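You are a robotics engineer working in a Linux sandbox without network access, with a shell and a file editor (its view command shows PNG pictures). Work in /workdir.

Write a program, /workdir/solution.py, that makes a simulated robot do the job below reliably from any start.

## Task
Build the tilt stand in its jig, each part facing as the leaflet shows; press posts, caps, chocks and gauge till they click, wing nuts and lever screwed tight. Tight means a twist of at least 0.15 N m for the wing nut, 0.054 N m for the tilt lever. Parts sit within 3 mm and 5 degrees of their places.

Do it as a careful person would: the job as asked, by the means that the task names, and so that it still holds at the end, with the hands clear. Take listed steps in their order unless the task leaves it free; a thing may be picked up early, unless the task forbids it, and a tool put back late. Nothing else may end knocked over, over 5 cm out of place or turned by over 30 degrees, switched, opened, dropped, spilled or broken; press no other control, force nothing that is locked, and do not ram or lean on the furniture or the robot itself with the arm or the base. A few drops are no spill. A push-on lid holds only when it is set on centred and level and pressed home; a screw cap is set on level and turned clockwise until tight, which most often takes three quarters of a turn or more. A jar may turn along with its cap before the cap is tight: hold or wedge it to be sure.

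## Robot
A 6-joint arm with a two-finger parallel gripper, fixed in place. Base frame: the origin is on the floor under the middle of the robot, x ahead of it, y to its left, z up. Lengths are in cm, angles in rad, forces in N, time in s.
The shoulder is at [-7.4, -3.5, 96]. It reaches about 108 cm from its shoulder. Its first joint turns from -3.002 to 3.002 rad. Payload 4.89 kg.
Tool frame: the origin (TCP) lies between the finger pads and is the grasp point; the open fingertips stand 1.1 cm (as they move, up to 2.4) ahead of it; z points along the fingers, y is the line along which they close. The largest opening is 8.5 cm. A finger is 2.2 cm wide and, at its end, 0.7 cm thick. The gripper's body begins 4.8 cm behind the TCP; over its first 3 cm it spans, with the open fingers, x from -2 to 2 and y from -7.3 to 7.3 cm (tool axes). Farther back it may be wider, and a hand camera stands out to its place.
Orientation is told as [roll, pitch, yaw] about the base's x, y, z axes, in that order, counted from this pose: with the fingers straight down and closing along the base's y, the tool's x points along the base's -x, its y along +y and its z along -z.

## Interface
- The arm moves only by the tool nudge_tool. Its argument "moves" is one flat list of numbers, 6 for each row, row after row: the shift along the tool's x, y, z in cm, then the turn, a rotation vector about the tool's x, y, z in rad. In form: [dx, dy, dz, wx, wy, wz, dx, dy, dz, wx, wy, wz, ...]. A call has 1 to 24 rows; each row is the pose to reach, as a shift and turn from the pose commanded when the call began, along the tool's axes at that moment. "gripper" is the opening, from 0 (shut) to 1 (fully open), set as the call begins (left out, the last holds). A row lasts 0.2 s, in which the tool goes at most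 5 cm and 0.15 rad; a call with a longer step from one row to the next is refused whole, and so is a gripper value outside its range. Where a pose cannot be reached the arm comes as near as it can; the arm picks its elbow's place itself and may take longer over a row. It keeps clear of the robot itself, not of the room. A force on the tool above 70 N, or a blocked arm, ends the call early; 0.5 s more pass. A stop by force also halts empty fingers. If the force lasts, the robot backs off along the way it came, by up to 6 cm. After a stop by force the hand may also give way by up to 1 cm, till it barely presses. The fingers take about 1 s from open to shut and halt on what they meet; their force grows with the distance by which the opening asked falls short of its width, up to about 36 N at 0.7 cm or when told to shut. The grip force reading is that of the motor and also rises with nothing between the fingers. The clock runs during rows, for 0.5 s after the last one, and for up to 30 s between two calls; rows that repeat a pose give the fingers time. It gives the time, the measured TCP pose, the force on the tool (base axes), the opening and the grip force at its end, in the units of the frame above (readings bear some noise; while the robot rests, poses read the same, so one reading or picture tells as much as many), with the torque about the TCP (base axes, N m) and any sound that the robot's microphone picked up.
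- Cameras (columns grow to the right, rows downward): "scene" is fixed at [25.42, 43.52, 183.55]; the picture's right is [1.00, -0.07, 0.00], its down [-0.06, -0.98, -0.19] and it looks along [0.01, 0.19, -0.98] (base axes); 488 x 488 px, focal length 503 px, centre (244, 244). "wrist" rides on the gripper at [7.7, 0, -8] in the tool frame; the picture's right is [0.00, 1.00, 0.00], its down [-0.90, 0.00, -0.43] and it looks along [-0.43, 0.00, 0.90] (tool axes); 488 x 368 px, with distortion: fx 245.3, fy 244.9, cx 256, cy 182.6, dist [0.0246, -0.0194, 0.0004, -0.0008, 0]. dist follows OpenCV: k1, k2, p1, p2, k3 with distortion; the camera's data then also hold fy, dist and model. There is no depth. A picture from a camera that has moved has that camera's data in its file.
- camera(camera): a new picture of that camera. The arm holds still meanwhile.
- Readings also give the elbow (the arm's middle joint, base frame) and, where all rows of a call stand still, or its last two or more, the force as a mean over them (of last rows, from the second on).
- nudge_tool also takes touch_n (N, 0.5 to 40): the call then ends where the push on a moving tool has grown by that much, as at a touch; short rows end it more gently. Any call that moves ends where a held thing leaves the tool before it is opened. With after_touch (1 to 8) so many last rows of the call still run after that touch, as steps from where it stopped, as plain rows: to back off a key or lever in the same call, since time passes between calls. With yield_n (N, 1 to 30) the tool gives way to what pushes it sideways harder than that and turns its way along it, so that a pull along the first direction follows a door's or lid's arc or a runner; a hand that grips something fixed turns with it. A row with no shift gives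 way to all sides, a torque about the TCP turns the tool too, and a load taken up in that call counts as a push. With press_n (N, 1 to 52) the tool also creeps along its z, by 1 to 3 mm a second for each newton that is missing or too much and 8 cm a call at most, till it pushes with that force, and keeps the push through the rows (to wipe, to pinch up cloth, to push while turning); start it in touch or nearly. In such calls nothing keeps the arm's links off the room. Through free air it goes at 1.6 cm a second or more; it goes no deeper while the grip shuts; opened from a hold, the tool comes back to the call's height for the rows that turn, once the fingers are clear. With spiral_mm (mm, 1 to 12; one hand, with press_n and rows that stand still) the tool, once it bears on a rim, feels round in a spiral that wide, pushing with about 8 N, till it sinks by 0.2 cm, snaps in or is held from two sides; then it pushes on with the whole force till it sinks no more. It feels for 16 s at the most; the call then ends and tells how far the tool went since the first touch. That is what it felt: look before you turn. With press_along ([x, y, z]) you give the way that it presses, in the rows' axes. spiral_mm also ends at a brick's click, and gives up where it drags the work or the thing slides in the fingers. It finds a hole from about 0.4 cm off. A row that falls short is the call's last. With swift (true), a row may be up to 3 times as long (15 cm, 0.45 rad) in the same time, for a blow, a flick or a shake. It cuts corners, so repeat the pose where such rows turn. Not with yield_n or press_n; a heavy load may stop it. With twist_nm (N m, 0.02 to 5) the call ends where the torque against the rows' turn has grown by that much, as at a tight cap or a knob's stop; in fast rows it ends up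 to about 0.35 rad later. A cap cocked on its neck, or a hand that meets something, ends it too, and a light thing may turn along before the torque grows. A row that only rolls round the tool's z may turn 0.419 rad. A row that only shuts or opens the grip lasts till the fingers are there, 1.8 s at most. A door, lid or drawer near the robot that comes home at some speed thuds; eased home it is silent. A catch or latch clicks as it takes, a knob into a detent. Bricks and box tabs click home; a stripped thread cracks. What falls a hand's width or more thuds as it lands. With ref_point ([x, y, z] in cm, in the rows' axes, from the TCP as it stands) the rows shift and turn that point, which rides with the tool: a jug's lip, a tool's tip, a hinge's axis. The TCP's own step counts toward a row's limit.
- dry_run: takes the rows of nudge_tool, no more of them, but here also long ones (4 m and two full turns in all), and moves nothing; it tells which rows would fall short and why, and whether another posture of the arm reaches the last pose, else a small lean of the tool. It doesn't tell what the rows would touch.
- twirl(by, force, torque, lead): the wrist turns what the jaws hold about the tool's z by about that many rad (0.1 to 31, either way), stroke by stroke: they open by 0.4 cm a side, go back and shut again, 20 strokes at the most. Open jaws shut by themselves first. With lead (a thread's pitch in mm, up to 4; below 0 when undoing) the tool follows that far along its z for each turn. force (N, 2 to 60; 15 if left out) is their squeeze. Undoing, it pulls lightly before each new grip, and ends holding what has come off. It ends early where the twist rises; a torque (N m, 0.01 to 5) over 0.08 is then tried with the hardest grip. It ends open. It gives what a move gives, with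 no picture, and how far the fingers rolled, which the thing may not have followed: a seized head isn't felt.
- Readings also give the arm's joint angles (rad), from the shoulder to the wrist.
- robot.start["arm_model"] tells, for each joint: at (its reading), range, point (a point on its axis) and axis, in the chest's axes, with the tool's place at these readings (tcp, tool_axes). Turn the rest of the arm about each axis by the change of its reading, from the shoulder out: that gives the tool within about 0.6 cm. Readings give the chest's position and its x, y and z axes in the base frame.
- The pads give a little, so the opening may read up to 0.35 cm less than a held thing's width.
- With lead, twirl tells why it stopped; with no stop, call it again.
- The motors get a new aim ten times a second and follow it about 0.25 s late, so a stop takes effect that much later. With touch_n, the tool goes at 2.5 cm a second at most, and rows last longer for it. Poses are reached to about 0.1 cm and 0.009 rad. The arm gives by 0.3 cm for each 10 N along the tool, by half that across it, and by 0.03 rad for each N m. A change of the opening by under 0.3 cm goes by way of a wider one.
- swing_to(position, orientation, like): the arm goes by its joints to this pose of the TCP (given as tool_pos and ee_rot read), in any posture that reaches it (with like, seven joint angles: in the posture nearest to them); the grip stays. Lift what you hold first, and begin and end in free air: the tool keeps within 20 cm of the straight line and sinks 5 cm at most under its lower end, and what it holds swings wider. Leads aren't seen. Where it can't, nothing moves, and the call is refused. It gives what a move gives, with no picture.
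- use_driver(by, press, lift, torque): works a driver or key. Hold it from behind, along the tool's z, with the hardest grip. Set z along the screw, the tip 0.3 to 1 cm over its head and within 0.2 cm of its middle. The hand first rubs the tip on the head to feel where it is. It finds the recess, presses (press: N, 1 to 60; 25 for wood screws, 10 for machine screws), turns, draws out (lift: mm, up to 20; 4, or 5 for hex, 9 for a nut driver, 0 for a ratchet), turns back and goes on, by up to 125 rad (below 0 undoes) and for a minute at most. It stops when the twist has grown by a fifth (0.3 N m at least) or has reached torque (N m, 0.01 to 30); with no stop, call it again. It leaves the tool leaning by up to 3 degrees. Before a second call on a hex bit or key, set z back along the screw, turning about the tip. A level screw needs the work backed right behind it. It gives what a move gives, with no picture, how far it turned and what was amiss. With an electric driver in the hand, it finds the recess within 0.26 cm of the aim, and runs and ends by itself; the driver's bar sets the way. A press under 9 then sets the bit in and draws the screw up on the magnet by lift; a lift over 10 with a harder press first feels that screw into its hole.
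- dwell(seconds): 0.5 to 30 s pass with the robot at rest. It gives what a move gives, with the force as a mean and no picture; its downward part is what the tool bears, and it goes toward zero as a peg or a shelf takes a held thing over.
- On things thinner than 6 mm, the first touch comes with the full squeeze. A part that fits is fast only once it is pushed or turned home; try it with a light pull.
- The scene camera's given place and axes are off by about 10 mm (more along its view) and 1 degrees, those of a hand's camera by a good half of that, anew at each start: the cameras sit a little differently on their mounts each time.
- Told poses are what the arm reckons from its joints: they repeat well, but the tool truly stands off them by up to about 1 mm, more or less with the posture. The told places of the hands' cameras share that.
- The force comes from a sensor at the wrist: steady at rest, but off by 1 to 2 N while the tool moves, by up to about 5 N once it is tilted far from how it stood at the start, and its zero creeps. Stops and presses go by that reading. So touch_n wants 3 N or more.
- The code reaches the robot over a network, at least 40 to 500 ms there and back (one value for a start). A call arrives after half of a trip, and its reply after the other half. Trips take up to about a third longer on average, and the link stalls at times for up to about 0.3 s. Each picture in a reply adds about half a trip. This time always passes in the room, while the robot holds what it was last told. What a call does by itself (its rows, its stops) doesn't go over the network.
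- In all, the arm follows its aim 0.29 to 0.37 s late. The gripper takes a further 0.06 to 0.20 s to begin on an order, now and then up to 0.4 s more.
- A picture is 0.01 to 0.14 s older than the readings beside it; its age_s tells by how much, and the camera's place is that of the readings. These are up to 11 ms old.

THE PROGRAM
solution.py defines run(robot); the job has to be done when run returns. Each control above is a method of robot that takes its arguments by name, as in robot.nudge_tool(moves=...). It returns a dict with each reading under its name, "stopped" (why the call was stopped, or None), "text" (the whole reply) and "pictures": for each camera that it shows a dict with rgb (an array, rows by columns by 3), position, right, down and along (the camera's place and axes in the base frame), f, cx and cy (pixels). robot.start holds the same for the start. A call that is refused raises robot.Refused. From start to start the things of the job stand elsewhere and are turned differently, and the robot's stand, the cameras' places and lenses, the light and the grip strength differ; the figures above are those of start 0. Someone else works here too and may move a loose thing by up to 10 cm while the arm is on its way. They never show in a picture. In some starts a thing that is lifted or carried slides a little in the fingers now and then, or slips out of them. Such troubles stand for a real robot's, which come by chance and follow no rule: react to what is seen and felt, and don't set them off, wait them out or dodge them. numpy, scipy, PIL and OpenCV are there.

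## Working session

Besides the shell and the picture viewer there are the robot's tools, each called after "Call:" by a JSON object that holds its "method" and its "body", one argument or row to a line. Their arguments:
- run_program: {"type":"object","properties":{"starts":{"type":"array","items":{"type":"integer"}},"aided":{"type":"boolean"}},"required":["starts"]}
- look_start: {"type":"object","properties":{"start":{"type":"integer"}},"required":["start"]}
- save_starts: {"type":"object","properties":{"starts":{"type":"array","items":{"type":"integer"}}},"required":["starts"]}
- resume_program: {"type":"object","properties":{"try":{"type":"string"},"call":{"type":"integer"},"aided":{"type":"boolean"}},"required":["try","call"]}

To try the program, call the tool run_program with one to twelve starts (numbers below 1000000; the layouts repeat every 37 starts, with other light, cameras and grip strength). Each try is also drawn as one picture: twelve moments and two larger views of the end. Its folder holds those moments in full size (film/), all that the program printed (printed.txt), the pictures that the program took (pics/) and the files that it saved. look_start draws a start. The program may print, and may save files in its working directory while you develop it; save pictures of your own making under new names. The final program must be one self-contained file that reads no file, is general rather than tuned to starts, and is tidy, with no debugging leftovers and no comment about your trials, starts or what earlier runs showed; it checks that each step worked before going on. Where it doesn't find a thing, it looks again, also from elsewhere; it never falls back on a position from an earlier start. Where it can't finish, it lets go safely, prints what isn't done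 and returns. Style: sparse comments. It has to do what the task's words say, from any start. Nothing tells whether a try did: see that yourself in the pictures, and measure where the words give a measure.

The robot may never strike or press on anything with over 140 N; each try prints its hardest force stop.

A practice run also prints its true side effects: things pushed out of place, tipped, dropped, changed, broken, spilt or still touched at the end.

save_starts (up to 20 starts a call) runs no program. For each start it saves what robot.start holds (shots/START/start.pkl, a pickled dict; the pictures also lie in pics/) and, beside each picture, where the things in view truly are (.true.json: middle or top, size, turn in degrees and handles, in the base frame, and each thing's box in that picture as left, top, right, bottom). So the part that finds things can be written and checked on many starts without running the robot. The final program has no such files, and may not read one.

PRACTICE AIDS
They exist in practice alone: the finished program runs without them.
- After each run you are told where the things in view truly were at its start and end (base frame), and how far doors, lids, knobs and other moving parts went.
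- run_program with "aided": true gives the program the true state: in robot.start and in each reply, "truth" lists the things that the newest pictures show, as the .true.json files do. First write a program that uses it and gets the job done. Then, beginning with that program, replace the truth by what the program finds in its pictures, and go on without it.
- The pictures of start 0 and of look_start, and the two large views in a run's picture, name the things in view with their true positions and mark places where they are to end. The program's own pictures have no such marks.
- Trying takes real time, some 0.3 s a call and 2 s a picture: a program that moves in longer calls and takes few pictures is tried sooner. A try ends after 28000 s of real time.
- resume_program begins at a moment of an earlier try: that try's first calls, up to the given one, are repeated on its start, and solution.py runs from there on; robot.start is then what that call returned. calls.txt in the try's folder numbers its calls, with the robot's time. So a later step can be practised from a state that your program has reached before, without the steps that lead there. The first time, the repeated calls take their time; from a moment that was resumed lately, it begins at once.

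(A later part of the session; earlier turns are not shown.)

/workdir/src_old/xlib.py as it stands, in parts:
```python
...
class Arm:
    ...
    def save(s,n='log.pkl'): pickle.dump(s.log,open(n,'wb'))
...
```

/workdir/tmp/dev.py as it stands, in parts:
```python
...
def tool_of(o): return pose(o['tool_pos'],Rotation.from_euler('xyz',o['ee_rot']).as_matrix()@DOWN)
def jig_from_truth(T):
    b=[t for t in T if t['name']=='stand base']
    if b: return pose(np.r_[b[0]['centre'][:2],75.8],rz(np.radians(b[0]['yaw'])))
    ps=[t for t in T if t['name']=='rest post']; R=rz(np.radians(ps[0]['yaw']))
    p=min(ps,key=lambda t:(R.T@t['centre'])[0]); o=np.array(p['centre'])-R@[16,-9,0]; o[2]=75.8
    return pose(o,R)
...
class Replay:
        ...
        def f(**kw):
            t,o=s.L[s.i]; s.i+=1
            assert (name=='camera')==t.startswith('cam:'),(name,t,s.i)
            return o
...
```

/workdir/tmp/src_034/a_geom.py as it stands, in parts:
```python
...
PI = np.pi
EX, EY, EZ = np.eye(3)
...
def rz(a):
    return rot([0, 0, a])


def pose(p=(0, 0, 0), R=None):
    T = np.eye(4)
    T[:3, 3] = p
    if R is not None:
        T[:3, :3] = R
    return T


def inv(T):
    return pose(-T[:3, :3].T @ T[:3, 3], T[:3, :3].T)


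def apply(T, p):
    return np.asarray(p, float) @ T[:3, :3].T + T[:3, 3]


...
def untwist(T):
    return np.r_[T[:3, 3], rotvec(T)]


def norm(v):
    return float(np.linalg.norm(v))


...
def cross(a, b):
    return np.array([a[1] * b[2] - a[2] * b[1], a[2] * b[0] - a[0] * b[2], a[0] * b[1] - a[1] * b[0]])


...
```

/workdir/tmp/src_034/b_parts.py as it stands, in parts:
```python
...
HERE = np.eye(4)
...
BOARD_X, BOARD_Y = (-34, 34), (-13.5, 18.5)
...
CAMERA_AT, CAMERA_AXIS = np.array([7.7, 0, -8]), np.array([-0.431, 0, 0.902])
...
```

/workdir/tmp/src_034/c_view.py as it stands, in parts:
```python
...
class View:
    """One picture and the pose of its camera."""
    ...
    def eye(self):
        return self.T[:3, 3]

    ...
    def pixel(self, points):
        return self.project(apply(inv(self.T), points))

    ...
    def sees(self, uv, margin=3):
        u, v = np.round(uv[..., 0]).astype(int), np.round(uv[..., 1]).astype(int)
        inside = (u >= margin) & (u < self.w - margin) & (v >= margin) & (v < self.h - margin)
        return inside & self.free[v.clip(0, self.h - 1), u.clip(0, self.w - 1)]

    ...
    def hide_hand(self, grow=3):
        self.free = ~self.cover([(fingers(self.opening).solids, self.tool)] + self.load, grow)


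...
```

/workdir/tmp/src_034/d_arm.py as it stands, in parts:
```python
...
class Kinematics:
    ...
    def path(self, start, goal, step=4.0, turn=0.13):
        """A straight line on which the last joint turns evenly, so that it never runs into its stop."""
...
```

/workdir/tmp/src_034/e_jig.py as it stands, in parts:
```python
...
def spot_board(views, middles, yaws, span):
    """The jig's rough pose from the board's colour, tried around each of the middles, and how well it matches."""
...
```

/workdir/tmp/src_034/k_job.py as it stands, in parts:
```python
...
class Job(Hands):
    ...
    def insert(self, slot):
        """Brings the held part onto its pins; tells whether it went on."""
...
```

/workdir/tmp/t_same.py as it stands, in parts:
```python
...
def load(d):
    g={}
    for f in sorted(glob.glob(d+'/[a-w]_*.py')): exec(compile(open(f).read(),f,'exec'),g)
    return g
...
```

Call:
{"method": "save_starts", "body": {
  "starts": [5000,5001,5002,5003,5004,5005,5006,5007,5008,5009,5010,5011,5012,5013,5014,5015,5016,5017,5018,1032]
}}

```text
shots/5000: start.pkl, pics/000_scene.true.json, pics/000_wrist.true.json
shots/5001: start.pkl, pics/000_scene.true.json, pics/000_wrist.true.json
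shots/5002: start.pkl, pics/000_scene.true.json, pics/000_wrist.true.json
shots/5003: start.pkl, pics/000_scene.true.json, pics/000_wrist.true.json
shots/5004: start.pkl, pics/000_scene.true.json, pics/000_wrist.true.json
shots/5005: start.pkl, pics/000_scene.true.json, pics/000_wrist.true.json
shots/5006: start.pkl, pics/000_scene.true.json, pics/000_wrist.true.json
shots/5007: start.pkl, pics/000_scene.true.json, pics/000_wrist.true.json
shots/5008: start.pkl, pics/000_scene.true.json, pics/000_wrist.true.json
shots/5009: start.pkl, pics/000_scene.true.json, pics/000_wrist.true.json
shots/5010: start.pkl, pics/000_scene.true.json, pics/000_wrist.true.json
shots/5011: start.pkl, pics/000_scene.true.json, pics/000_wrist.true.json
shots/5012: start.pkl, pics/000_scene.true.json, pics/000_wrist.true.json
shots/5013: start.pkl, pics/000_scene.true.json, pics/000_wrist.true.json
shots/5014: start.pkl, pics/000_scene.true.json, pics/000_wrist.true.json
shots/5015: start.pkl, pics/000_scene.true.json, pics/000_wrist.true.json
shots/5016: start.pkl, pics/000_scene.true.json, pics/000_wrist.true.json
shots/5017: start.pkl, pics/000_scene.true.json, pics/000_wrist.true.json
shots/5018: start.pkl, pics/000_scene.true.json, pics/000_wrist.true.json
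shots/1032: start.pkl, pics/000_scene.true.json, pics/000_wrist.true.json
```

Call:
{"method": "save_starts", "body": {
  "starts": [5019,5020,5021,5022,5023,5024,5025,5026,5027,5028,5029,5030,5031,5032,5033,5034,5035,5036,5037,5038]
}}

```text
shots/5019: start.pkl, pics/000_scene.true.json, pics/000_wrist.true.json
shots/5020: start.pkl, pics/000_scene.true.json, pics/000_wrist.true.json
shots/5021: start.pkl, pics/000_scene.true.json, pics/000_wrist.true.json
shots/5022: start.pkl, pics/000_scene.true.json, pics/000_wrist.true.json
shots/5023: start.pkl, pics/000_scene.true.json, pics/000_wrist.true.json
shots/5024: start.pkl, pics/000_scene.true.json, pics/000_wrist.true.json
shots/5025: start.pkl, pics/000_scene.true.json, pics/000_wrist.true.json
shots/5026: start.pkl, pics/000_scene.true.json, pics/000_wrist.true.json
shots/5027: start.pkl, pics/000_scene.true.json, pics/000_wrist.true.json
shots/5028: start.pkl, pics/000_scene.true.json, pics/000_wrist.true.json
shots/5029: start.pkl, pics/000_scene.true.json, pics/000_wrist.true.json
shots/5030: start.pkl, pics/000_scene.true.json, pics/000_wrist.true.json
shots/5031: start.pkl, pics/000_scene.true.json, pics/000_wrist.true.json
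shots/5032: start.pkl, pics/000_scene.true.json, pics/000_wrist.true.json
shots/5033: start.pkl, pics/000_scene.true.json, pics/000_wrist.true.json
shots/5034: start.pkl, pics/000_scene.true.json, pics/000_wrist.true.json
shots/5035: start.pkl, pics/000_scene.true.json, pics/000_wrist.true.json
shots/5036: start.pkl, pics/000_scene.true.json, pics/000_wrist.true.json
shots/5037: start.pkl, pics/000_scene.true.json, pics/000_wrist.true.json
shots/5038: start.pkl, pics/000_scene.true.json, pics/000_wrist.true.json
```

Call:
{"method": "save_starts", "body": {
  "starts": [5039,5040,5041,5042,5043,5044,5045,5046,5047,5048,5049,5050,5051,5052,5053,5054,5055,5056,5057,5058]
}}

```text
shots/5039: start.pkl, pics/000_scene.true.json, pics/000_wrist.true.json
shots/5040: start.pkl, pics/000_scene.true.json, pics/000_wrist.true.json
shots/5041: start.pkl, pics/000_scene.true.json, pics/000_wrist.true.json
shots/5042: start.pkl, pics/000_scene.true.json, pics/000_wrist.true.json
shots/5043: start.pkl, pics/000_scene.true.json, pics/000_wrist.true.json
shots/5044: start.pkl, pics/000_scene.true.json, pics/000_wrist.true.json
shots/5045: start.pkl, pics/000_scene.true.json, pics/000_wrist.true.json
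shots/5046: start.pkl, pics/000_scene.true.json, pics/000_wrist.true.json
shots/5047: start.pkl, pics/000_scene.true.json, pics/000_wrist.true.json
shots/5048: start.pkl, pics/000_scene.true.json, pics/000_wrist.true.json
shots/5049: start.pkl, pics/000_scene.true.json, pics/000_wrist.true.json
shots/5050: start.pkl, pics/000_scene.true.json, pics/000_wrist.true.json
shots/5051: start.pkl, pics/000_scene.true.json, pics/000_wrist.true.json
shots/5052: start.pkl, pics/000_scene.true.json, pics/000_wrist.true.json
shots/5053: start.pkl, pics/000_scene.true.json, pics/000_wrist.true.json
shots/5054: start.pkl, pics/000_scene.true.json, pics/000_wrist.true.json
shots/5055: start.pkl, pics/000_scene.true.json, pics/000_wrist.true.json
shots/5056: start.pkl, pics/000_scene.true.json, pics/000_wrist.true.json
shots/5057: start.pkl, pics/000_scene.true.json, pics/000_wrist.true.json
shots/5058: start.pkl, pics/000_scene.true.json, pics/000_wrist.true.json
```

Call:
{"method": "save_starts", "body": {
  "starts": [5059,5060,5061,5062,5063,5064,5065,5066,5067,5068,5069,5070,5071,5072,5073,5074,5075,5076,5077,5078]
}}

```text
shots/5059: start.pkl, pics/000_scene.true.json, pics/000_wrist.true.json
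shots/5060: start.pkl, pics/000_scene.true.json, pics/000_wrist.true.json
shots/5061: start.pkl, pics/000_scene.true.json, pics/000_wrist.true.json
shots/5062: start.pkl, pics/000_scene.true.json, pics/000_wrist.true.json
shots/5063: start.pkl, pics/000_scene.true.json, pics/000_wrist.true.json
shots/5064: start.pkl, pics/000_scene.true.json, pics/000_wrist.true.json
shots/5065: start.pkl, pics/000_scene.true.json, pics/000_wrist.true.json
shots/5066: start.pkl, pics/000_scene.true.json, pics/000_wrist.true.json
shots/5067: start.pkl, pics/000_scene.true.json, pics/000_wrist.true.json
shots/5068: start.pkl, pics/000_scene.true.json, pics/000_wrist.true.json
shots/5069: start.pkl, pics/000_scene.true.json, pics/000_wrist.true.json
shots/5070: start.pkl, pics/000_scene.true.json, pics/000_wrist.true.json
shots/5071: start.pkl, pics/000_scene.true.json, pics/000_wrist.true.json
shots/5072: start.pkl, pics/000_scene.true.json, pics/000_wrist.true.json
shots/5073: start.pkl, pics/000_scene.true.json, pics/000_wrist.true.json
shots/5074: start.pkl, pics/000_scene.true.json, pics/000_wrist.true.json
shots/5075: start.pkl, pics/000_scene.true.json, pics/000_wrist.true.json
shots/5076: start.pkl, pics/000_scene.true.json, pics/000_wrist.true.json
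shots/5077: start.pkl, pics/000_scene.true.json, pics/000_wrist.true.json
shots/5078: start.pkl, pics/000_scene.true.json, pics/000_wrist.true.json
```

Call:
{"method": "save_starts", "body": {
  "starts": [5079,5080,5081,5082,5083,5084,5085,5086,5087,5088,5089,5090,5091,5092,5093,5094,5095,5096,5097,5098]
}}

```text
shots/5079: start.pkl, pics/000_scene.true.json, pics/000_wrist.true.json
shots/5080: start.pkl, pics/000_scene.true.json, pics/000_wrist.true.json
shots/5081: start.pkl, pics/000_scene.true.json, pics/000_wrist.true.json
shots/5082: start.pkl, pics/000_scene.true.json, pics/000_wrist.true.json
shots/5083: start.pkl, pics/000_scene.true.json, pics/000_wrist.true.json
shots/5084: start.pkl, pics/000_scene.true.json, pics/000_wrist.true.json
shots/5085: start.pkl, pics/000_scene.true.json, pics/000_wrist.true.json
shots/5086: start.pkl, pics/000_scene.true.json, pics/000_wrist.true.json
shots/5087: start.pkl, pics/000_scene.true.json, pics/000_wrist.true.json
shots/5088: start.pkl, pics/000_scene.true.json, pics/000_wrist.true.json
shots/5089: start.pkl, pics/000_scene.true.json, pics/000_wrist.true.json
shots/5090: start.pkl, pics/000_scene.true.json, pics/000_wrist.true.json
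shots/5091: start.pkl, pics/000_scene.true.json, pics/000_wrist.true.json
shots/5092: start.pkl, pics/000_scene.true.json, pics/000_wrist.true.json
shots/5093: start.pkl, pics/000_scene.true.json, pics/000_wrist.true.json
shots/5094: start.pkl, pics/000_scene.true.json, pics/000_wrist.true.json
shots/5095: start.pkl, pics/000_scene.true.json, pics/000_wrist.true.json
shots/5096: start.pkl, pics/000_scene.true.json, pics/000_wrist.true.json
shots/5097: start.pkl, pics/000_scene.true.json, pics/000_wrist.true.json
shots/5098: start.pkl, pics/000_scene.true.json, pics/000_wrist.true.json
```

Call:
{"method": "save_starts", "body": {
  "starts": [5099,5100,5101,5102,5103,5104,5105,5106,5107,5108,5109,5110,5111,5112,5113,5114,5115,5116,5117,5118]
}}

```text
shots/5099: start.pkl, pics/000_scene.true.json, pics/000_wrist.true.json
shots/5100: start.pkl, pics/000_scene.true.json, pics/000_wrist.true.json
shots/5101: start.pkl, pics/000_scene.true.json, pics/000_wrist.true.json
shots/5102: start.pkl, pics/000_scene.true.json, pics/000_wrist.true.json
shots/5103: start.pkl, pics/000_scene.true.json, pics/000_wrist.true.json
shots/5104: start.pkl, pics/000_scene.true.json, pics/000_wrist.true.json
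shots/5105: start.pkl, pics/000_scene.true.json, pics/000_wrist.true.json
shots/5106: start.pkl, pics/000_scene.true.json, pics/000_wrist.true.json
shots/5107: start.pkl, pics/000_scene.true.json, pics/000_wrist.true.json
shots/5108: start.pkl, pics/000_scene.true.json, pics/000_wrist.true.json
shots/5109: start.pkl, pics/000_scene.true.json, pics/000_wrist.true.json
shots/5110: start.pkl, pics/000_scene.true.json, pics/000_wrist.true.json
shots/5111: start.pkl, pics/000_scene.true.json, pics/000_wrist.true.json
shots/5112: start.pkl, pics/000_scene.true.json, pics/000_wrist.true.json
shots/5113: start.pkl, pics/000_scene.true.json, pics/000_wrist.true.json
shots/5114: start.pkl, pics/000_scene.true.json, pics/000_wrist.true.json
shots/5115: start.pkl, pics/000_scene.true.json, pics/000_wrist.true.json
shots/5116: start.pkl, pics/000_scene.true.json, pics/000_wrist.true.json
shots/5117: start.pkl, pics/000_scene.true.json, pics/000_wrist.true.json
shots/5118: start.pkl, pics/000_scene.true.json, pics/000_wrist.true.json
```

Call:
{"method": "save_starts", "body": {
  "starts": [5119,5120,5121,5122,5123,5124,5125,5126,5127,5128,5129,5130,5131,5132,5133,5134,5135,5136,5137,5138]
}}

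```text
shots/5119: start.pkl, pics/000_scene.true.json, pics/000_wrist.true.json
shots/5120: start.pkl, pics/000_scene.true.json, pics/000_wrist.true.json
shots/5121: start.pkl, pics/000_scene.true.json, pics/000_wrist.true.json
shots/5122: start.pkl, pics/000_scene.true.json, pics/000_wrist.true.json
shots/5123: start.pkl, pics/000_scene.true.json, pics/000_wrist.true.json
shots/5124: start.pkl, pics/000_scene.true.json, pics/000_wrist.true.json
shots/5125: start.pkl, pics/000_scene.true.json, pics/000_wrist.true.json
shots/5126: start.pkl, pics/000_scene.true.json, pics/000_wrist.true.json
shots/5127: start.pkl, pics/000_scene.true.json, pics/000_wrist.true.json
shots/5128: start.pkl, pics/000_scene.true.json, pics/000_wrist.true.json
shots/5129: start.pkl, pics/000_scene.true.json, pics/000_wrist.true.json
shots/5130: start.pkl, pics/000_scene.true.json, pics/000_wrist.true.json
shots/5131: start.pkl, pics/000_scene.true.json, pics/000_wrist.true.json
shots/5132: start.pkl, pics/000_scene.true.json, pics/000_wrist.true.json
shots/5133: start.pkl, pics/000_scene.true.json, pics/000_wrist.true.json
shots/5134: start.pkl, pics/000_scene.true.json, pics/000_wrist.true.json
shots/5135: start.pkl, pics/000_scene.true.json, pics/000_wrist.true.json
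shots/5136: start.pkl, pics/000_scene.true.json, pics/000_wrist.true.json
shots/5137: start.pkl, pics/000_scene.true.json, pics/000_wrist.true.json
shots/5138: start.pkl, pics/000_scene.true.json, pics/000_wrist.true.json
```

```bash
cd /workdir; nproc; cat src/g_bench.py | head -120; sed -n 200,330p src/h_plan.py
```

```text
2


# ---------------------------------------------------------------- what lies where

class Part:
    def __init__(self, kind):
        self.kind, self.shape = kind, SHAPES[kind]
        self.T = None
        self.held = self.fitted = False
        self.setbacks = self.moves = self.drags = 0
        self.failed_grips = []

    @property
    def centre(self):
        return apply(self.T, self.shape.centre)


def greyness(view):
    """How much each pixel looks like steel or black plastic with a sharp edge near by, between 0 and 1."""
    red, yellow, light = cv2.split(view.tone - view.tint)
    warm = red + yellow
    usual = cv2.medianBlur(np.clip(128 + 50 * light, 0, 255).astype(np.uint8), 41).astype(np.float32) / 50 - 2.56
    grey = np.maximum(np.exp(-((warm - 0.45) / 0.22) ** 2), np.clip(3 * (abs(light - usual) - 0.4), 0, 1))
    gy, gx = np.gradient(cv2.merge([1.5 * warm, light]), axis=(0, 1))
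    sharp = cv2.dilate((gx ** 2 + gy ** 2).sum(2), np.ones((7, 7), np.uint8))
    return grey * sharp / (sharp + 0.08 ** 2)


class Bench:
    """The jig, the leaflet and the parts, as last seen."""

    CELL = 0.25

    def __init__(self):
        self.base = HERE
        self.leaflet = pose((0, 24, TABLE), rot(EX * LEAFLET_LEAN))
        self.parts = [Part(kind) for kind in KIT]
        self.suspects = []
        # the kind of part being fitted and its place, where one that is lost may have stayed
        self.site = None
        self.grid = np.stack(np.meshgrid(np.arange(-52, 52, self.CELL), np.arange(-18.5, 32, self.CELL), [0]), -1)[:, :, 0]

    def things(self, *without):
        return ([(TABLE_TOP, HERE), (BOARD, HERE), (BASE, self.base), (HOLDERS, HERE), (LEAFLET, self.leaflet), (WALLS, HERE)]
                + [(p.shape, p.T) for p in self.parts if p.T is not None and not p.held and p not in without])

    def missing(self):
        return [p for p in self.parts if p.T is None]

    def loose(self, kind=None):
        return [p for p in self.parts if kind in (p.kind, None) and p.T is not None and not p.held and not p.fitted]

    def in_the_way(self, part):
        """Whether the part lies on the platform, or any of it over the base."""
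        if part.T is None or part.kind == 'platform':
            return False
        over_base = (abs(apply(part.T, part.shape.hull)[:, :2]) < BASE.hi[:2]).all(1).any()
        return over_base or BASE_TOP <= self.surface(part.centre)[2] < part.centre[2]

    def surface(self, points):
        """The points brought down onto the table, the board, the base or the platform's deck."""
        height = ground(points[..., 0], points[..., 1])
        platform = self.parts[0]
        if platform.T is not None and not platform.held:
            deck = apply(inv(platform.T), points) * (1, 1, 0) + EZ * DECK
            height = np.where(platform.shape.solids[0].depth(deck) < 0.01, apply(platform.T, deck)[..., 2], height)
        return points * (1, 1, 0) + np.multiply.outer(height, EZ)

    def find_leaflet(self, views):
        across = np.arange(-20, 21, 2.0)
        sheet = np.array([(x, y, 0) for x in across for y in (0.5, 2, 4, 7)]
                         + [(x, y, 0) for x in (-20.5, 20.5) for y in range(1, 14)])
        beside = np.array([(x, -1.2, 0) for x in across] + [(x, y, 0) for x in (-22, 22) for y in range(1, 14)])
        shifts = np.stack(np.meshgrid(np.arange(-14, 14.1), np.arange(18, 34, 0.7), [TABLE]), -1).reshape(-1, 1, 3)
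        whites = []
        for view in views:
            red, yellow, light = cv2.split(view.tone - view.tint)
            white = (abs(red + yellow - 0.48) < 0.2) & (light > -0.2) & view.free
            whites.append(cv2.GaussianBlur(white.astype(np.float32), (0, 0), 2))
        best = (-np.inf, None)
        for yaw in np.arange(-0.28, 0.29, 0.04):
            R = rz(yaw) @ rot(EX * LEAFLET_LEAN)
            score = sum(sign * sample(white, view.pixel(points @ R.T + shifts), cv2.BORDER_CONSTANT).mean(1)
                        for view, white in zip(views, whites) for sign, points in ((1, sheet), (-1, beside)))
            if score.max() > best[0]:
                best = (score.max(), pose(shifts[score.argmax(), 0], R))
        self.leaflet = best[1]

    def votes(self, views, layers, height, blur, kind=None):
        """A map of the bench: how far the views agree that something of the layer stands there."""
        total, count = 0, 0
        known = [([s for s in shape.solids if s.tag not in ('table', 'board', 'base', 'plate')], T)
                 for shape, T in self.things() if shape is not WALLS]
        sheet = [(LEAFLET.solids, shifted(self.leaflet, (x, -1, 0))) for x in (-1.5, 1.5)]
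        same_hue = [(p.shape.solids, p.T) for p in self.parts
                    if p.T is not None and (p.kind == kind or {p.kind, kind} == {'upright', 'gauge'})]
        shadows = [(p.shape.solids[:1], shifted(p.T, (x, -0.3, -p.T[2, 3] - 0.5)))
                   for p in self.loose('platform') for x in (-0.5, 0.5)]
        decks = [(p.shape.solids[:1], p.T) for p in self.parts[:1] if p.T is not None and not p.held]
        floor = self.surface(self.grid)
        points, on_deck = floor + EZ * height, floor[..., 2] > BASE_TOP
        for view, layer in zip(views, layers):
            unexplained = ~view.cover(known, 2) | bool(kind) & (layer > 0.8) & ~view.cover(same_hue, 4)
            free = view.free & unexplained & ~view.cover(sheet, 2) & view.cover([(TABLE_TOP.solids, HERE)], 1)
            uv, weight = view.pixel(points), np.minimum(1, (30 / np.linalg.norm(points - view.eye, axis=2)) ** 3)
            beside, within = ~view.cover(decks + shadows, 2), ~ndimage.binary_dilation(~view.cover(decks), iterations=3)
            for usable, where in ((free & beside, ~on_deck), (free & within, on_deck)):
                total = total + where * weight * sample((layer * usable).astype(np.float32), uv, cv2.BORDER_CONSTANT)
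                count = count + where * weight * sample(usable.astype(np.float32), uv, cv2.BORDER_CONSTANT)
        return cv2.GaussianBlur(total / (count + 0.6), (0, 0), blur / self.CELL)

    def peaks(self, votes, least, apart):
        rows, cols = np.nonzero((votes == ndimage.maximum_filter(votes, int(2 * apart / self.CELL) + 1)) & (votes > least))
        order = np.argsort(-votes[rows, cols])
        return self.surface(self.grid[rows[order], cols[order]])

    def viewing(self, views, point, most=4):
        """The nearest views that show a point."""
        def shows(view):
            uv = view.pixel(point + np.vstack([np.eye(3), -np.eye(3)]))
            cost, opening = self.jaw_room(hold.part.shape, goal, hold.G, hold.width, others)
            if cost < best:
                best, hold.goal, hold.release = cost, goal, opening
            if best < 0.1:
                break
        return best

    def for_fitting(self, part, goals, most_lean):
        """A hold with which the part can go straight to one of the goals; with no lean, one that can screw it on."""
        g = grips(part.kind)
        allowed = (g.lean <= most_lean + 0.01) & ((g.offset == 0) & (g.main > 0) | (most_lean > 0))
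        hopes = np.where(allowed, self.promise(part, g) - (0.8 + 2 * g.shallow) * g.lean - 0.5 * g.offset, -np.inf)
        return self.best_hold(part, g, hopes, lambda hold: self.seat_cost(hold, goals))

    def free_spots(self, part):
        """Places with room round them, the best first; not the same again and again."""
        others = self.bench.things(part)[2:] + [(RIM, HERE)]
        grid, ample = (BESIDE_BOARD, 13) if part.kind == 'platform' else (ON_BOARD, 6)
        spots = np.stack(np.meshgrid(*grid), -1).reshape(-1, 3)
        free = np.min([shape.depth(apply(inv(T), spots + EZ * z)) for shape, T in others for z in (0.4, 2.0)], 0)
        far, away = (np.linalg.norm((spots - p)[:, :2], axis=1) for p in (self.kin.origin, part.centre))
        cost = 1.5 * np.maximum(0, ample - free) + 0.3 * np.maximum(0, far - 80) + 0.02 * away + 2 * (part.moves > 1) * (away < 8)
        return spots[[i for i in np.argsort(cost) if free[i] > 2][:12]]

    def spot_cost(self, hold, stance, spots):
        """Picks where and how turned the part is set down in that stance."""
        shape = hold.part.shape
        others = self.bench.things(hold.part)[2:] + [(RIM, HERE)]
        flat = [(BOARD, HERE), (TABLE_TOP, HERE)]
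        for spot in spots:
            # a part that is laid down is to have its top towards the robot, from where the hand can right it
            outward = unit((spot - self.kin.origin) * (1, 1, 0)) * (tilt_of(stance) > 1)
            goals = [pose(spot, rz(yaw)) @ stance for yaw in np.arange(16) * PI / 8]
            for goal in sorted(goals, key=lambda T: self.strain(T @ hold.G) + 2 * max(-0.3, T[:3, 2] @ outward))[:8]:
                if gap(shape, goal, others) > 1.2 and self.room(goal @ hold.G, hold.width + 2, others) > 0.6:
                    cost, hold.release = self.jaw_room(shape, goal, hold.G, hold.width, flat)
                    hold.goal = goal
                    if self.room(goal @ hold.G, hold.width, flat, 0.1) > 0:
                        return cost
        return np.inf

    def strain(self, tool):
        """How awkward a pose is for the arm."""
        q, spare = self.kin.solve(tool)
        knuckle = self.kin.links(tool)[2, 2]
        return 0.1 * abs(q[5]) + 0.5 * abs(q[4] - PI / 2) + 0.2 * max(0, 5 - spare) + 0.15 * max(0, 14 - knuckle)

    def for_setting_down(self, part, g, hopes, turn):
        """A hold with which the part can be set down on a free spot, turned about level axes as given."""
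        stance = standing(part.shape, turn)
        tools = stance @ g.pose
        clear = headroom(tools, g.width, lambda x, y: 0)
        hopes = np.where((clear > 0) & (abs(tools[:, 2, 1]) < 0.3), hopes - awkward(tools), -np.inf)
        spots = self.free_spots(part)
        return self.best_hold(part, g, hopes, lambda hold: self.spot_cost(hold, stance, spots), 150)

    def for_righting(self, part):
        """A hold that brings the part to a free spot, nearer to upright if that can be done.

        A squat part may be let go aslant, and drops onto its foot.
        """
        tilt, squat = tilt_of(part.T), part.kind in ('nut', 'cap', 'chock')
        leans = [(0.22, 0.4), (0.42, 0.9), (0.56, 1.5)] * squat + [(PI / 2, 2)] * (tilt > 1.9)
        stances = [(np.eye(3), 0)] + [(rot(axis * lean), cost) for lean, cost in leans for axis in (EX, -EX, EY, -EY)]
        if tilt > 0.2:
            stances.append((part.T[:3, :3], 2.5 + 2 * part.moves + 5 * self.at_ease(part)))
        g = grips(part.kind)
        if squat or part.kind == 'gauge':
            g = Grips(*map(np.concatenate, zip(g, pinches(part))))
        hopes = self.promise(part, g)
        g, hopes, best = Grips(*(a[hopes > -np.inf] for a in g)), hopes[hopes > -np.inf], None
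        for turn, cost in stances:
            if len(hopes) and (best is None or hopes.max() - cost > best.value):
                hold = self.for_setting_down(part, g, hopes - cost, turn)
                if hold and (best is None or hold.value > best.value):
                    best = hold
        return best

    def for_dragging(self, part):
        """A pose with the shut fingertips on top of the part, and the level step that takes it to most room."""
        if any(norm(part.T[:3, 3] - peg) < 0.5 for peg in HOMES.get(part.kind, ())):
            return None
        others, ways = self.bench.things(part), [rz(k * PI / 6)[:, 0] for k in range(12)]
        points = apply(part.T, part.shape.hull)

        def blocked(step):
            return gap(part.shape, shifted(part.T, step + EZ * 0.2), others, 0) < -0.1

        def falls(way):
            _, y, z = self.bench.surface(part.centre + 4 * way)
            return z < points[:, 2].min() - 1.2 or y < BOARD_Y[0] and way[1] < 0

        steps = [way * 2.5 for way in ways if not falls(way) and not any(blocked(way * d) for d in (0.6, 1.2, 1.8, 2.5))]
        steps.sort(key=lambda step: sum(blocked(step + way * d) for way in ways[::2] for d in (1, 2, 3)))
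        top = points[points[:, 2] > points[:, 2].max() - 0.05]
        spots = [top.mean(0)] + [(top.mean(0) + top[(top @ way).argmax()]) / 2 for way in ways[::3]]
        leans = [0 * EX] + [axis * lean for lean in (0.3, 0.6, 0.9) for axis in (EX, EY, -EY)]
        for step, lean, spot, k in itertools.product(steps[part.drags:] + steps[:part.drags], leans, spots, range(12)):
            R = rz(k * PI / 6) @ rot(lean) @ DOWN
            tips = fingers(0).corners @ R.T
            tool = pose(spot - tips[tips[:, 2] < tips[:, 2].min() + 0.01].mean(0), R)
            if all(self.room(shifted(tool, d), 0, others, 0.2) > 0.1 for d in (0 * EZ, step, step / 2, EZ * 2, EZ * 4)):
                return tool, step
        return None

    def at_ease(self, part):
        """Whether the part lies about as well as it would on a free spot."""
        return (norm((part.centre - self.kin.origin)[:2]) < 82 and ground(*part.centre[:2]) == 0
                and gap(part.shape, part.T, self.bench.things(part)[3:] + [(RIM, HERE)]) > 2)

    def viewpoint(self, target, distance, yaw, tilt, opening=8.5):
        """A free pose from which the wrist camera faces the target, looking towards yaw, as near as can be."""
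        outward = cross(unit((target - self.kin.origin) * (1, 1, 0)), EZ)
        options = itertools.product(np.arange(0, 0.9, 0.07), (0, -0.3, 0.3, -0.6, 0.6), (0, 3, 7))
        for lean, turn, back in sorted(options, key=lambda o: o[0] + 0.5 * abs(o[1]) + 0.05 * o[2]):
            R = rot(outward * lean) @ rz(yaw + turn) @ rot(EX * tilt) @ rz(PI / 2) @ DOWN
            tool = pose(target - R @ (CAMERA_AT + CAMERA_AXIS * (distance + back)), R)
            if self.kin.reaches(tool, 1.5, 0.15) and self.room(tool, opening, self.bench.things()) > 1.5:
                return tool
        return None

    def raised(self, tool, height):
        """The pose lifted to that height, and drawn in as far as the arm's reach demands."""
        tool = shifted(tool, EZ * max(0, height - tool[2, 3]))
        inward = unit((self.kin.origin - tool[:3, 3]) * (1, 1, 0))
        return shifted(tool, inward * 1.3 * max(0, 0.8 - self.kin.solve(tool)[1]))

    def clearance(self, tool, openings, hold=None):
        """How far the hand, at any of the openings, and its load stay from everything else."""
        others, least = self.bench.things(), 1.5
        for opening in openings:
```

```bash
cd /workdir; cat > tmp/j3.py <<'E'
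import sys; sys.path.insert(0,'/workdir/tmp')
from dev import *
cv2.setNumThreads(1)
S=sorted(int(d.split('/')[-1]) for d in glob.glob('/workdir/shots/*'))
rows=[]
for s in S:
    st=pickle.load(open(f'/workdir/shots/{s}/start.pkl','rb')); v=View(st['pictures']['scene']); w=View(st['pictures']['wrist'])
    a=v.T[:3,2]; t=(75.8-v.eye[2])/a[2]
    C=inv(tool_of(st))@w.T
    rows.append((t,s,v.eye.round(0),v.f[0],round(np.degrees(np.arccos(-a[2]))),v.img.shape[:2],w.img.shape[:2],w.f.round(0),C[:3,3].round(1),C[:3,2].round(2),np.round(st['chest position'],0),np.round(st['tool_pos']),sorted(st['pictures'])))
rows.sort(key=lambda r:r[0])
for r in rows[:3]+rows[-8:]: print(round(r[0]),*r[1:])
import collections
for i in (5,6,7,8,9,10,12): print(i,collections.Counter(str(r[i]) for r in rows).most_common(8))
print(np.percentile([r[11] for r in rows],[0,50,100],axis=0)); print(np.percentile([r[4] for r in rows],[0,50,90,100]))
print(np.percentile([r[2] for r in rows],[0,5,50,95,100],axis=0))
E
python3 tmp/j3.py; sed -n 330,400p src/h_plan.py; grep -n "WALLS\|TABLE_TOP =\|LEAFLET =" src/b_parts.py; grep -n "find_jig" src/*.py
```

```text
102 27 [  5.  31. 157.] 457.8 37 (488, 488) (368, 488) [245. 245.] [ 7.7 -0.1 -8. ] [-0.43  0.    0.9 ] [-0.  0. 96.] [ 63.  15. 107.] ['scene', 'wrist']
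102 31 [ 55.  46. 176.] 509.0 11 (488, 488) (368, 488) [245. 245.] [ 7.7 -0.1 -7.9] [-0.43 -0.    0.9 ] [-0.  0. 96.] [ 23.  60. 105.] ['scene', 'wrist']
102 5100 [ 47.  46. 177.] 471.7 8 (488, 488) (368, 488) [245. 245.] [ 7.7  0.  -8. ] [-0.43 -0.    0.9 ] [-0.  0. 96.] [ 45.  41. 110.] ['scene', 'wrist']
144 5069 [ 55.  27. 210.] 654.2 22 (488, 488) (368, 488) [245. 245.] [ 7.2 -0.  -6.9] [-0.43  0.    0.9 ] [-0. -0. 96.] [  5.  56. 108.] ['scene', 'wrist']
144 5066 [ 35.  -5. 213.] 613.2 18 (488, 488) (368, 488) [245. 245.] [ 7.8 -0.  -7.9] [-0.43  0.    0.9 ] [-0.  0. 96.] [ 55.   8. 103.] ['scene', 'wrist']
147 5091 [ 45.  -2. 219.] 670.4 12 (488, 488) (368, 488) [245. 245.] [ 7.6  0.  -8. ] [-0.43  0.    0.9 ] [-0. -0. 96.] [ 17.  54. 103.] ['scene', 'wrist']
148 5010 [ 24.  28. 216.] 670.4 18 (488, 488) (368, 488) [245. 245.] [ 7.8  0.  -8. ] [-0.43 -0.    0.9 ] [-0.  0. 96.] [ 16.  46. 107.] ['scene', 'wrist']
149 5037 [ 30.   1. 217.] 670.4 19 (488, 488) (368, 488) [245. 245.] [ 7.6  0.  -8. ] [-0.43 -0.    0.9 ] [-0. -0. 96.] [  9.  42. 107.] ['scene', 'wrist']
151 5020 [ 80. -69. 158.] 670.4 57 (488, 488) (368, 488) [245. 245.] [ 7.8 -0.  -8. ] [-0.43 -0.    0.9 ] [ 0. -0. 96.] [ 44.  47. 105.] ['scene', 'wrist']
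154 5086 [ 98. -63. 168.] 670.4 53 (488, 488) (368, 488) [245. 245.] [ 7.7 -0.1 -8. ] [-0.43 -0.    0.9 ] [-0.  0. 96.] [ 18.  43. 110.] ['scene', 'wrist']
181 1032 [ 90. -85. 208.] 670.4 43 (488, 488) (368, 488) [245. 245.] [ 7.7  0.1 -8. ] [-0.43 -0.    0.9 ] [-0.  0. 96.] [ 40.  35. 106.] ['scene', 'wrist']
5 [('(488, 488)', 193)]
6 [('(368, 488)', 193)]
7 [('[245. 245.]', 193)]
8 [('[ 7.7  0.1 -8. ]', 31), ('[ 7.7  0.  -8. ]', 24), ('[ 7.6  0.  -8. ]', 23), ('[ 7.7 -0.1 -8. ]', 18), ('[ 7.7 -0.  -8. ]', 17), ('[ 7.6 -0.  -8. ]', 16), ('[ 7.6 -0.1 -8. ]', 9), ('[ 7.8  0.  -8. ]', 9)]
9 [('[-0.43 -0.    0.9 ]', 101), ('[-0.43  0.    0.9 ]', 92)]
10 [('[ 0.  0. 96.]', 54), ('[ 0. -0. 96.]', 51), ('[-0. -0. 96.]', 48), ('[-0.  0. 96.]', 40)]
12 [("['scene', 'wrist']", 193)]
[[-21. -18. 100.]
 [ 38.  36. 105.]
 [ 64.  62. 118.]]
[ 6. 16. 23. 57.]
[[ -4.  -85.  135. ]
 [ 13.6 -12.6 161.4]
 [ 46.   18.  179. ]
 [ 78.2  46.4 211. ]
 [112.   60.  219. ]]
        for opening in openings:
            least = gap(hand(opening), tool, others, least)
        return gap(hold.part.shape, tool @ inv(hold.G), others, least) if hold else least

    def side_step(self, tool, hold):
        """The level step after which the held part can rise past whatever hangs over it."""
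        def room(step):
            way = [step * 0.3, step * 0.6] + [step + EZ * z for z in np.arange(0, 7, 0.7)]
            return min(0.4, *(self.clearance(shifted(tool, d), [hold.width], hold) for d in way))

        steps = [0 * EX] + [r * rz(k * PI / 4)[:, 0] for r in (1.5, 3) for k in range(8)]
        return steps[0] if room(steps[0]) > 0.3 else max(steps, key=room)

    def route(self, start, goal, openings, hold=None):
        """Waypoints from start to goal that keep hand and load clear, as low as that allows."""
        need = np.clip(min(self.clearance(U, openings, hold) for U in (start, goal)) - 0.05, 0.6, 1.4)
        for height in [-np.inf] + list(min(start[2, 3], goal[2, 3]) + np.arange(2, 24, 2.5)):
            ends = self.raised(start, height), self.raised(goal, height)
            if all(self.clearance(U, openings, hold) >= (need if height < 0 else 1.4) for U in self.kin.path(*ends, 1.2, 0.15)):
                break
        return [U for U, end in zip(ends, (start, goal)) if norm((U - end)[:3, 3]) > 0.3] + [goal]
61:TABLE_TOP = Shape([box(80, (-18.5, 60), (TABLE - 4, TABLE), 'table')], step=200)
62:LEAFLET = Shape([box(21, (0, 30), (-0.5, 0), 'leaflet')], step=1.0)
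64:WALLS = Shape([box((59, 99), (-19, 60), (TABLE, 12)), box((-99, -62), (-19, 60), (TABLE, 60)),
src/i_eyes.py:64:    def find_jig(self):
src/k_job.py:284:            self.find_jig()
src/k_job.py:330:            self.find_jig()
src/y_1015.py:10:        job.find_jig()
src/y_data.py:5:        V=e.find_jig(); a=e.arm; J=a.frame
src/y_drag.py:8:        job.find_jig()
src/y_exp.py:7:        job.find_jig(); job.hunt('nut')
```

```bash
cd /workdir; cat > tmp/j4.py <<'E'
import sys; sys.path.insert(0,'/workdir/tmp')
from dev import *
cv2.setNumThreads(1)
S=sorted(int(d.split('/')[-1]) for d in glob.glob('/workdir/shots/*'))[int(sys.argv[1])::2]
out=[]
for s in S:
    st=pickle.load(open(f'/workdir/shots/{s}/start.pkl','rb')); v=View(st['pictures']['scene']); w=View(st['pictures']['wrist'])
    tr=json.load(open(glob.glob(f'/workdir/shots/{s}/pics/*scene.true.json')[0])); tr=tr if isinstance(tr,list) else tr['things']
    try: J=jig_from_truth(tr)
    except Exception as e: print(s,'no truth'); continue
    a=v.T[:3,2]; t0=time.time()
    sc,R=spot_board([v],[v.eye+a*(z-v.eye[2])/a[2] for z in np.arange(50,106,3.0)],np.arange(90)*PI/45,40)
    E=untwist(inv(J)@R); t=(75.8-v.eye[2])/a[2]
    corners=apply(J,np.array([(x,y,0) for x in (-34,34) for y in BOARD_Y])); seen=v.sees(v.pixel(corners)).sum()
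    out.append((s,sc,*E[[0,1,2,5]],norm((v.eye+a*t-J[:3,3])[:2]),seen,time.time()-t0,*(inv(tool_of(st))@w.T)[:3,3]))
np.save(f'/workdir/tmp/j4_{sys.argv[1]}.npy',out)
E
(python3 tmp/j4.py 0 & python3 tmp/j4.py 1; wait); python3 - <<'E'
import numpy as np
np.set_printoptions(precision=2,suppress=True,linewidth=170)
A=np.vstack([np.load(f'/workdir/tmp/j4_{i}.npy') for i in (0,1)])
print(len(A)); print(np.percentile(A,[0,2,10,50,90,98,100],axis=0))
print(A[np.argsort(A[:,1])[:8]]); print(A[np.argsort(-abs(A[:,4]))[:8]]); print(A[np.argsort(-np.hypot(A[:,2],A[:,3]))[:5]]); print(A[np.argsort(-abs(A[:,11]+8))[:8]])
E
sed -n 275,340p src/k_job.py
```

```text
193
[[   0.      0.55   -3.47   -3.49   -4.8    -0.05    0.45    4.      1.59    7.22   -0.12   -8.01]
 [   3.84    0.6    -2.15   -2.38   -2.28   -0.05    1.45    4.      1.61    7.58   -0.09   -8.  ]
 [  19.2     0.68   -1.66   -1.63   -1.8     0.      3.12    4.      1.64    7.62   -0.07   -7.99]
 [5042.      0.75   -0.01   -0.04   -1.8     0.02    7.65    4.      1.67    7.69    0.     -7.97]
 [5118.8     0.78    1.64    1.63    1.2     0.02   12.73    4.      1.71    7.76    0.06   -7.94]
 [5134.16    0.81    3.      3.09    4.2     0.02   16.58    4.      1.74    7.78    0.09   -7.76]
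 [5138.      0.82    4.1     4.78    4.2     0.02   23.18    4.      1.77    7.92    0.12   -6.91]]
[[5060.      0.55    0.01   -0.43   -1.8     0.02    6.43    4.      1.65    7.75    0.02   -7.97]
 [   2.      0.57    1.61    1.31    1.2     0.02    8.34    4.      1.74    7.64    0.04   -7.95]
 [  39.      0.57    3.72   -0.96   -1.8     0.02    0.45    4.      1.75    7.62    0.     -7.97]
 [5133.      0.59    0.59   -0.11    1.2     0.02    4.71    4.      1.68    7.69   -0.06   -7.95]
 [5072.      0.6     0.4    -0.25    1.2     0.02    6.42    4.      1.64    7.73    0.03   -7.94]
 [5017.      0.62    0.26    0.31   -1.8     0.02    9.23    4.      1.67    7.69   -0.03   -7.96]
 [5092.      0.63    0.89   -1.9     1.2     0.      1.56    4.      1.64    7.64   -0.02   -7.98]
 [5036.      0.64   -0.92    1.2    -1.8     0.02   10.97    4.      1.66    7.63    0.02   -7.95]]
[[  10.      0.75   -1.95    1.59   -4.8     0.02   10.64    4.      1.68    7.71   -0.05   -7.96]
 [5086.      0.68    0.64   -3.08   -4.8     0.02   22.5     4.      1.65    7.68   -0.06   -7.97]
 [5110.      0.67   -1.82    1.01   -4.8     0.02    7.93    4.      1.65    7.76    0.     -7.97]
 [5025.      0.65    0.15    1.63   -4.8     0.      6.97    4.      1.69    7.65    0.06   -7.98]
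 [5104.      0.74    2.09    0.6     4.2     0.      9.42    4.      1.65    7.78   -0.06   -7.93]
 [5129.      0.75   -0.51   -1.97    4.2     0.      4.81    4.      1.65    7.63    0.02   -7.98]
 [5117.      0.71   -1.78   -0.96    4.2     0.     12.14    4.      1.64    7.69   -0.04   -8.01]
 [5130.      0.64    1.64   -0.09    4.2     0.     14.54    4.      1.64    7.61   -0.     -7.97]]
[[5111.      0.76    4.1     2.75   -1.8     0.02   10.34    4.      1.69    7.68    0.03   -8.  ]
 [5032.      0.78   -0.02    4.78    1.2     0.      2.81    4.      1.71    7.6    -0.01   -7.95]
 [5091.      0.73   -3.11    3.38    1.2     0.02    7.78    4.      1.64    7.64    0.03   -8.  ]
 [5119.      0.71    2.36   -3.49    4.2     0.      6.66    4.      1.65    7.63    0.04   -7.96]
 [  39.      0.57    3.72   -0.96   -1.8     0.02    0.45    4.      1.75    7.62    0.     -7.97]]
[[5069.      0.78    2.99    1.5    -1.8     0.      6.89    4.      1.67    7.22   -0.03   -6.91]
 [  13.      0.75    0.92   -3.38    1.2     0.      8.24    4.      1.69    7.47    0.06   -7.5 ]
 [5103.      0.75   -0.26   -0.5    -1.8     0.02   15.09    4.      1.69    7.62   -0.02   -7.67]
 [  11.      0.77   -0.92    0.46    1.2     0.      8.26    4.      1.7     7.54    0.03   -7.76]
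 [  28.      0.81   -1.48   -0.54   -1.8     0.02    6.63    4.      1.69    7.54    0.12   -7.76]
 [ 147.      0.74   -0.38   -0.88   -1.8     0.02   10.37    4.      1.7     7.59   -0.01   -7.82]
 [5054.      0.75    1.05   -0.76   -1.8     0.02    7.54    4.      1.64    7.92    0.03   -7.9 ]
 [5121.      0.73   -1.67    0.12   -1.8     0.02    3.83    4.      1.65    7.62    0.01   -7.91]]

    def put_on(self, slot, part):
        """One try at fitting the held part; tells whether it is in its place with the hand off it."""
        clicks = self.arm.clicks
        try:
            home = self.screw_on(slot, self.hold.goal) if self.on_stud(part, slot) else self.insert(slot)
        except Shifted:
            say('SHIFTED', level=0) #dbg
            self.put_back()
            self.find_jig()
            return False
        if home:
            self.let_go()
            # what has clicked or come tight is fast, and pulling at it would lift the stand
            return self.sits(slot, part) or slot.joint == 'screw' or slot.joint == 'snap' and self.arm.clicks > clicks
        if self.hold:
            say('PUT BACK', slot.name, level=0) #dbg
            self.put_back()
            self.bench.review(self.circle(self.seat(slot)[:3, 3], 7))
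        return False

    def fit(self, slot):
        self.bench.site = slot.kind, self.seat(slot)[:3, 3]
        for _ in range(10):
            self.make_room(slot)
            part = self.fetch(slot)
            if not part.held or self.put_on(slot, part):
                slot.part, part.fitted = part, True
                return
            part.setbacks += 1
        raise Stuck(f'the {slot.name} does not go on')

    def audit(self):
        """The names of the parts that pictures from all round do not show in their places."""
        views, amiss = self.circle(EZ * 5, 10), []
        for slot in self.slots:
            part, others = slot.part, self.bench.things(slot.part)
            found, due = evidence(part.shape, refine(part.shape, part.T, views, others, FREE / 12, (3, 2, 1.5)), views, others)
            say('audit', slot.name, round(found), round(due)) #dbg
            amiss += [slot.name] * bool(due > 30 and found < 0.3 * due)
        return amiss

    def clear_off(self):
        """Sets down what is still held and takes the hand out of the way."""
        arm = self.arm
        if self.hold:
                self.put_back()
        if self.hold:
            arm.move(shifted(arm.T, -EZ * arm.T[2, 3]), step=0.3, touch_n=3)
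            self.let_go()
        arm.move(self.plan.raised(arm.T, 28))

    def run(self):
        try:
            self.find_jig()
            for slot in self.slots:
                self.fit(slot)
            amiss = self.audit()
            print('Not seen in place at the end: ' + ', '.join(amiss) if amiss else 'The tilt stand is built.')
            print(f'Clicks: {self.arm.clicks}. Twists:', ', '.join(f'{s.name} {s.twist:.2f} N m' for s in self.slots if s.twist))
        except Exception as reason:
            say(__import__('traceback').format_exc()) #dbg
            print(f'Stopped: {reason}. Not done:', ', '.join(slot.name for slot in self.slots if slot.part is None))
        self.clear_off()
```

```bash
cd /workdir; cat > tmp/j5.py <<'E'
import sys; sys.path.insert(0,'/workdir/tmp')
from dev import *
import re
cv2.setNumThreads(1)
np.set_printoptions(precision=2)
MOUNT=pose(CAMERA_AT,np.array([[0,1,0],cross(CAMERA_AXIS,[0,1,0]),CAMERA_AXIS]).T)
def load(f,frame=HERE,hand=True):
    d=json.load(open(f[:-4]+'.json')); d['rgb']=cv2.imread(f)[...,::-1]; v=View(d,frame)
    if hand: v.tool=v.T@inv(MOUNT); v.opening=8.5; v.hide_hand(20)
    return v
def sight(V,oz):
    eye,axis=V[0].eye,V[0].T[:3,2]
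    return spot_board(V,[eye+axis*(z-eye[2])/axis[2] for z in oz+np.arange(-45,10,3.0)],np.arange(90)*PI/45,40)
if __name__=='__main__':
  out=[]
  for d in (sorted(glob.glob('/workdir/runs/03[34]_*'))+sorted(glob.glob('/workdir/runs/02[56]_*')))[int(sys.argv[1])::2]:
    if not os.path.exists(d+'/pics/001_scene.png'): continue
    sc,R=sight([load(d+'/pics/001_scene.png',hand=False)],96)
    W=sorted(glob.glob(d+'/pics/0??_wrist.png'))[1:]
    v=load(W[0],R)
    n,D=spot_board([v],[EZ*z for z in np.arange(-8,8.1,0.7)],np.arange(-0.1,0.11,0.02),7)
    bad=[spot_board([load(W[0],R@X)],[EZ*z for z in np.arange(-8,8.1,0.7)],np.arange(-0.1,0.11,0.02),7)[0] for X in (pose((0,0,-20)),pose((20,0,0)),pose((0,20,0)),pose(R=rz(PI)),pose(R=rz(1.0)))]
    w,R2=sight([load(W[0])],96)
    print(d[-14:],round(sc,2),'narrow',round(n,2),untwist(D)[[0,1,2,5]],'bad',np.array(bad),'wide',round(w,2),untwist(inv(R@D)@R2)[[0,1,2,5]],flush=True)
E
(python3 tmp/j5.py 0 > tmp/j5_0.txt & python3 tmp/j5.py 1 > tmp/j5_1.txt; wait); cat tmp/j5_?.txt | sort -k4 -n | awk 'NR<12 || NR%4==0'
```

```text
/025_start1009 0.78 narrow 0.57 [-2.   1.   3.2  0. ] bad [0.32 0.13 0.13 0.43 0.17] wide 0.55 [-0.1   0.01 -0.2   0.  ]
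/034_start1024 0.71 narrow 0.57 [-1.    0.    3.9  -0.04] bad [0.27 0.16 0.11 0.47 0.18] wide 0.56 [ 0.81 -0.26 -0.9   0.04]
/034_start1029 0.64 narrow 0.61 [-2.   -1.    2.5  -0.04] bad [0.31 0.12 0.1  0.5  0.18] wide 0.63 [ 0.99 -0.54  0.5   0.04]
/034_start1032 0.75 narrow 0.61 [ 2.   3.  -0.3  0. ] bad [0.46 0.22 0.14 0.54 0.12] wide 0.61 [-0.34  0.3   0.3   0.  ]
/025_start1008 0.79 narrow 0.62 [ 1.    3.    1.1  -0.04] bad [0.31 0.17 0.15 0.51 0.17] wide 0.58 [-0.97 -0.38 -1.1  -0.03]
s/033_start140 0.72 narrow 0.62 [ 1.    3.    0.4  -0.02] bad [0.34 0.19 0.13 0.5  0.2 ] wide 0.61 [ 0.38 -0.51 -0.4   0.02]
/025_start1003 0.74 narrow 0.63 [0.  1.  1.1 0. ] bad [0.32 0.19 0.13 0.51 0.16] wide 0.62 [ 0.17  0.01 -1.1   0.  ]
/025_start1006 0.73 narrow 0.63 [ 0.  -2.  -0.3  0. ] bad [0.36 0.16 0.12 0.52 0.16] wide 0.63 [-0.82 -0.67  0.3   0.  ]
/025_start1007 0.7 narrow 0.64 [-1.    0.   -1.   -0.02] bad [0.35 0.13 0.12 0.52 0.19] wide 0.64 [-0.14 -0.86  1.    0.02]
/025_start1000 0.73 narrow 0.65 [-1.   1.   0.4  0. ] bad [0.32 0.15 0.13 0.52 0.16] wide 0.63 [ 0.43  0.62 -0.4   0.  ]
/025_start1002 0.75 narrow 0.65 [0.   0.   0.4  0.04] bad [0.3  0.17 0.12 0.51 0.16] wide 0.63 [-0.04 -0.45 -0.4   0.03]
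/034_start1026 0.75 narrow 0.65 [ 0.  -2.   0.4  0. ] bad [0.35 0.17 0.13 0.51 0.18] wide 0.62 [ 0.07  0.2  -0.4   0.  ]
s/033_start139 0.77 narrow 0.65 [ 1.   2.  -3.1  0. ] bad [0.38 0.19 0.14 0.53 0.14] wide 0.64 [0.1  0.17 0.1  0.  ]
/025_start1004 0.77 narrow 0.66 [ 2.  -3.   1.1  0. ] bad [0.34 0.25 0.12 0.54 0.19] wide 0.65 [-0.06  0.07 -1.1   0.  ]
/034_start1033 0.7 narrow 0.66 [ 0.    1.   -2.4  -0.02] bad [0.4  0.2  0.13 0.52 0.14] wide 0.61 [-0.26 -0.24 -0.6   0.02]
/034_start1034 0.79 narrow 0.67 [ 0.  0. -1.  0.] bad [0.34 0.15 0.12 0.51 0.16] wide 0.64 [-0.26  0.1   1.    0.  ]
/025_start1010 0.76 narrow 0.68 [-1.  -1.   1.1  0. ] bad [0.34 0.16 0.12 0.53 0.2 ] wide 0.66 [-0.33  0.12 -1.1   0.  ]
s/033_start137 0.75 narrow 0.69 [ 0.   0.  -0.3  0. ] bad [0.38 0.19 0.14 0.56 0.19] wide 0.65 [0.68 0.03 0.3  0.  ]
```

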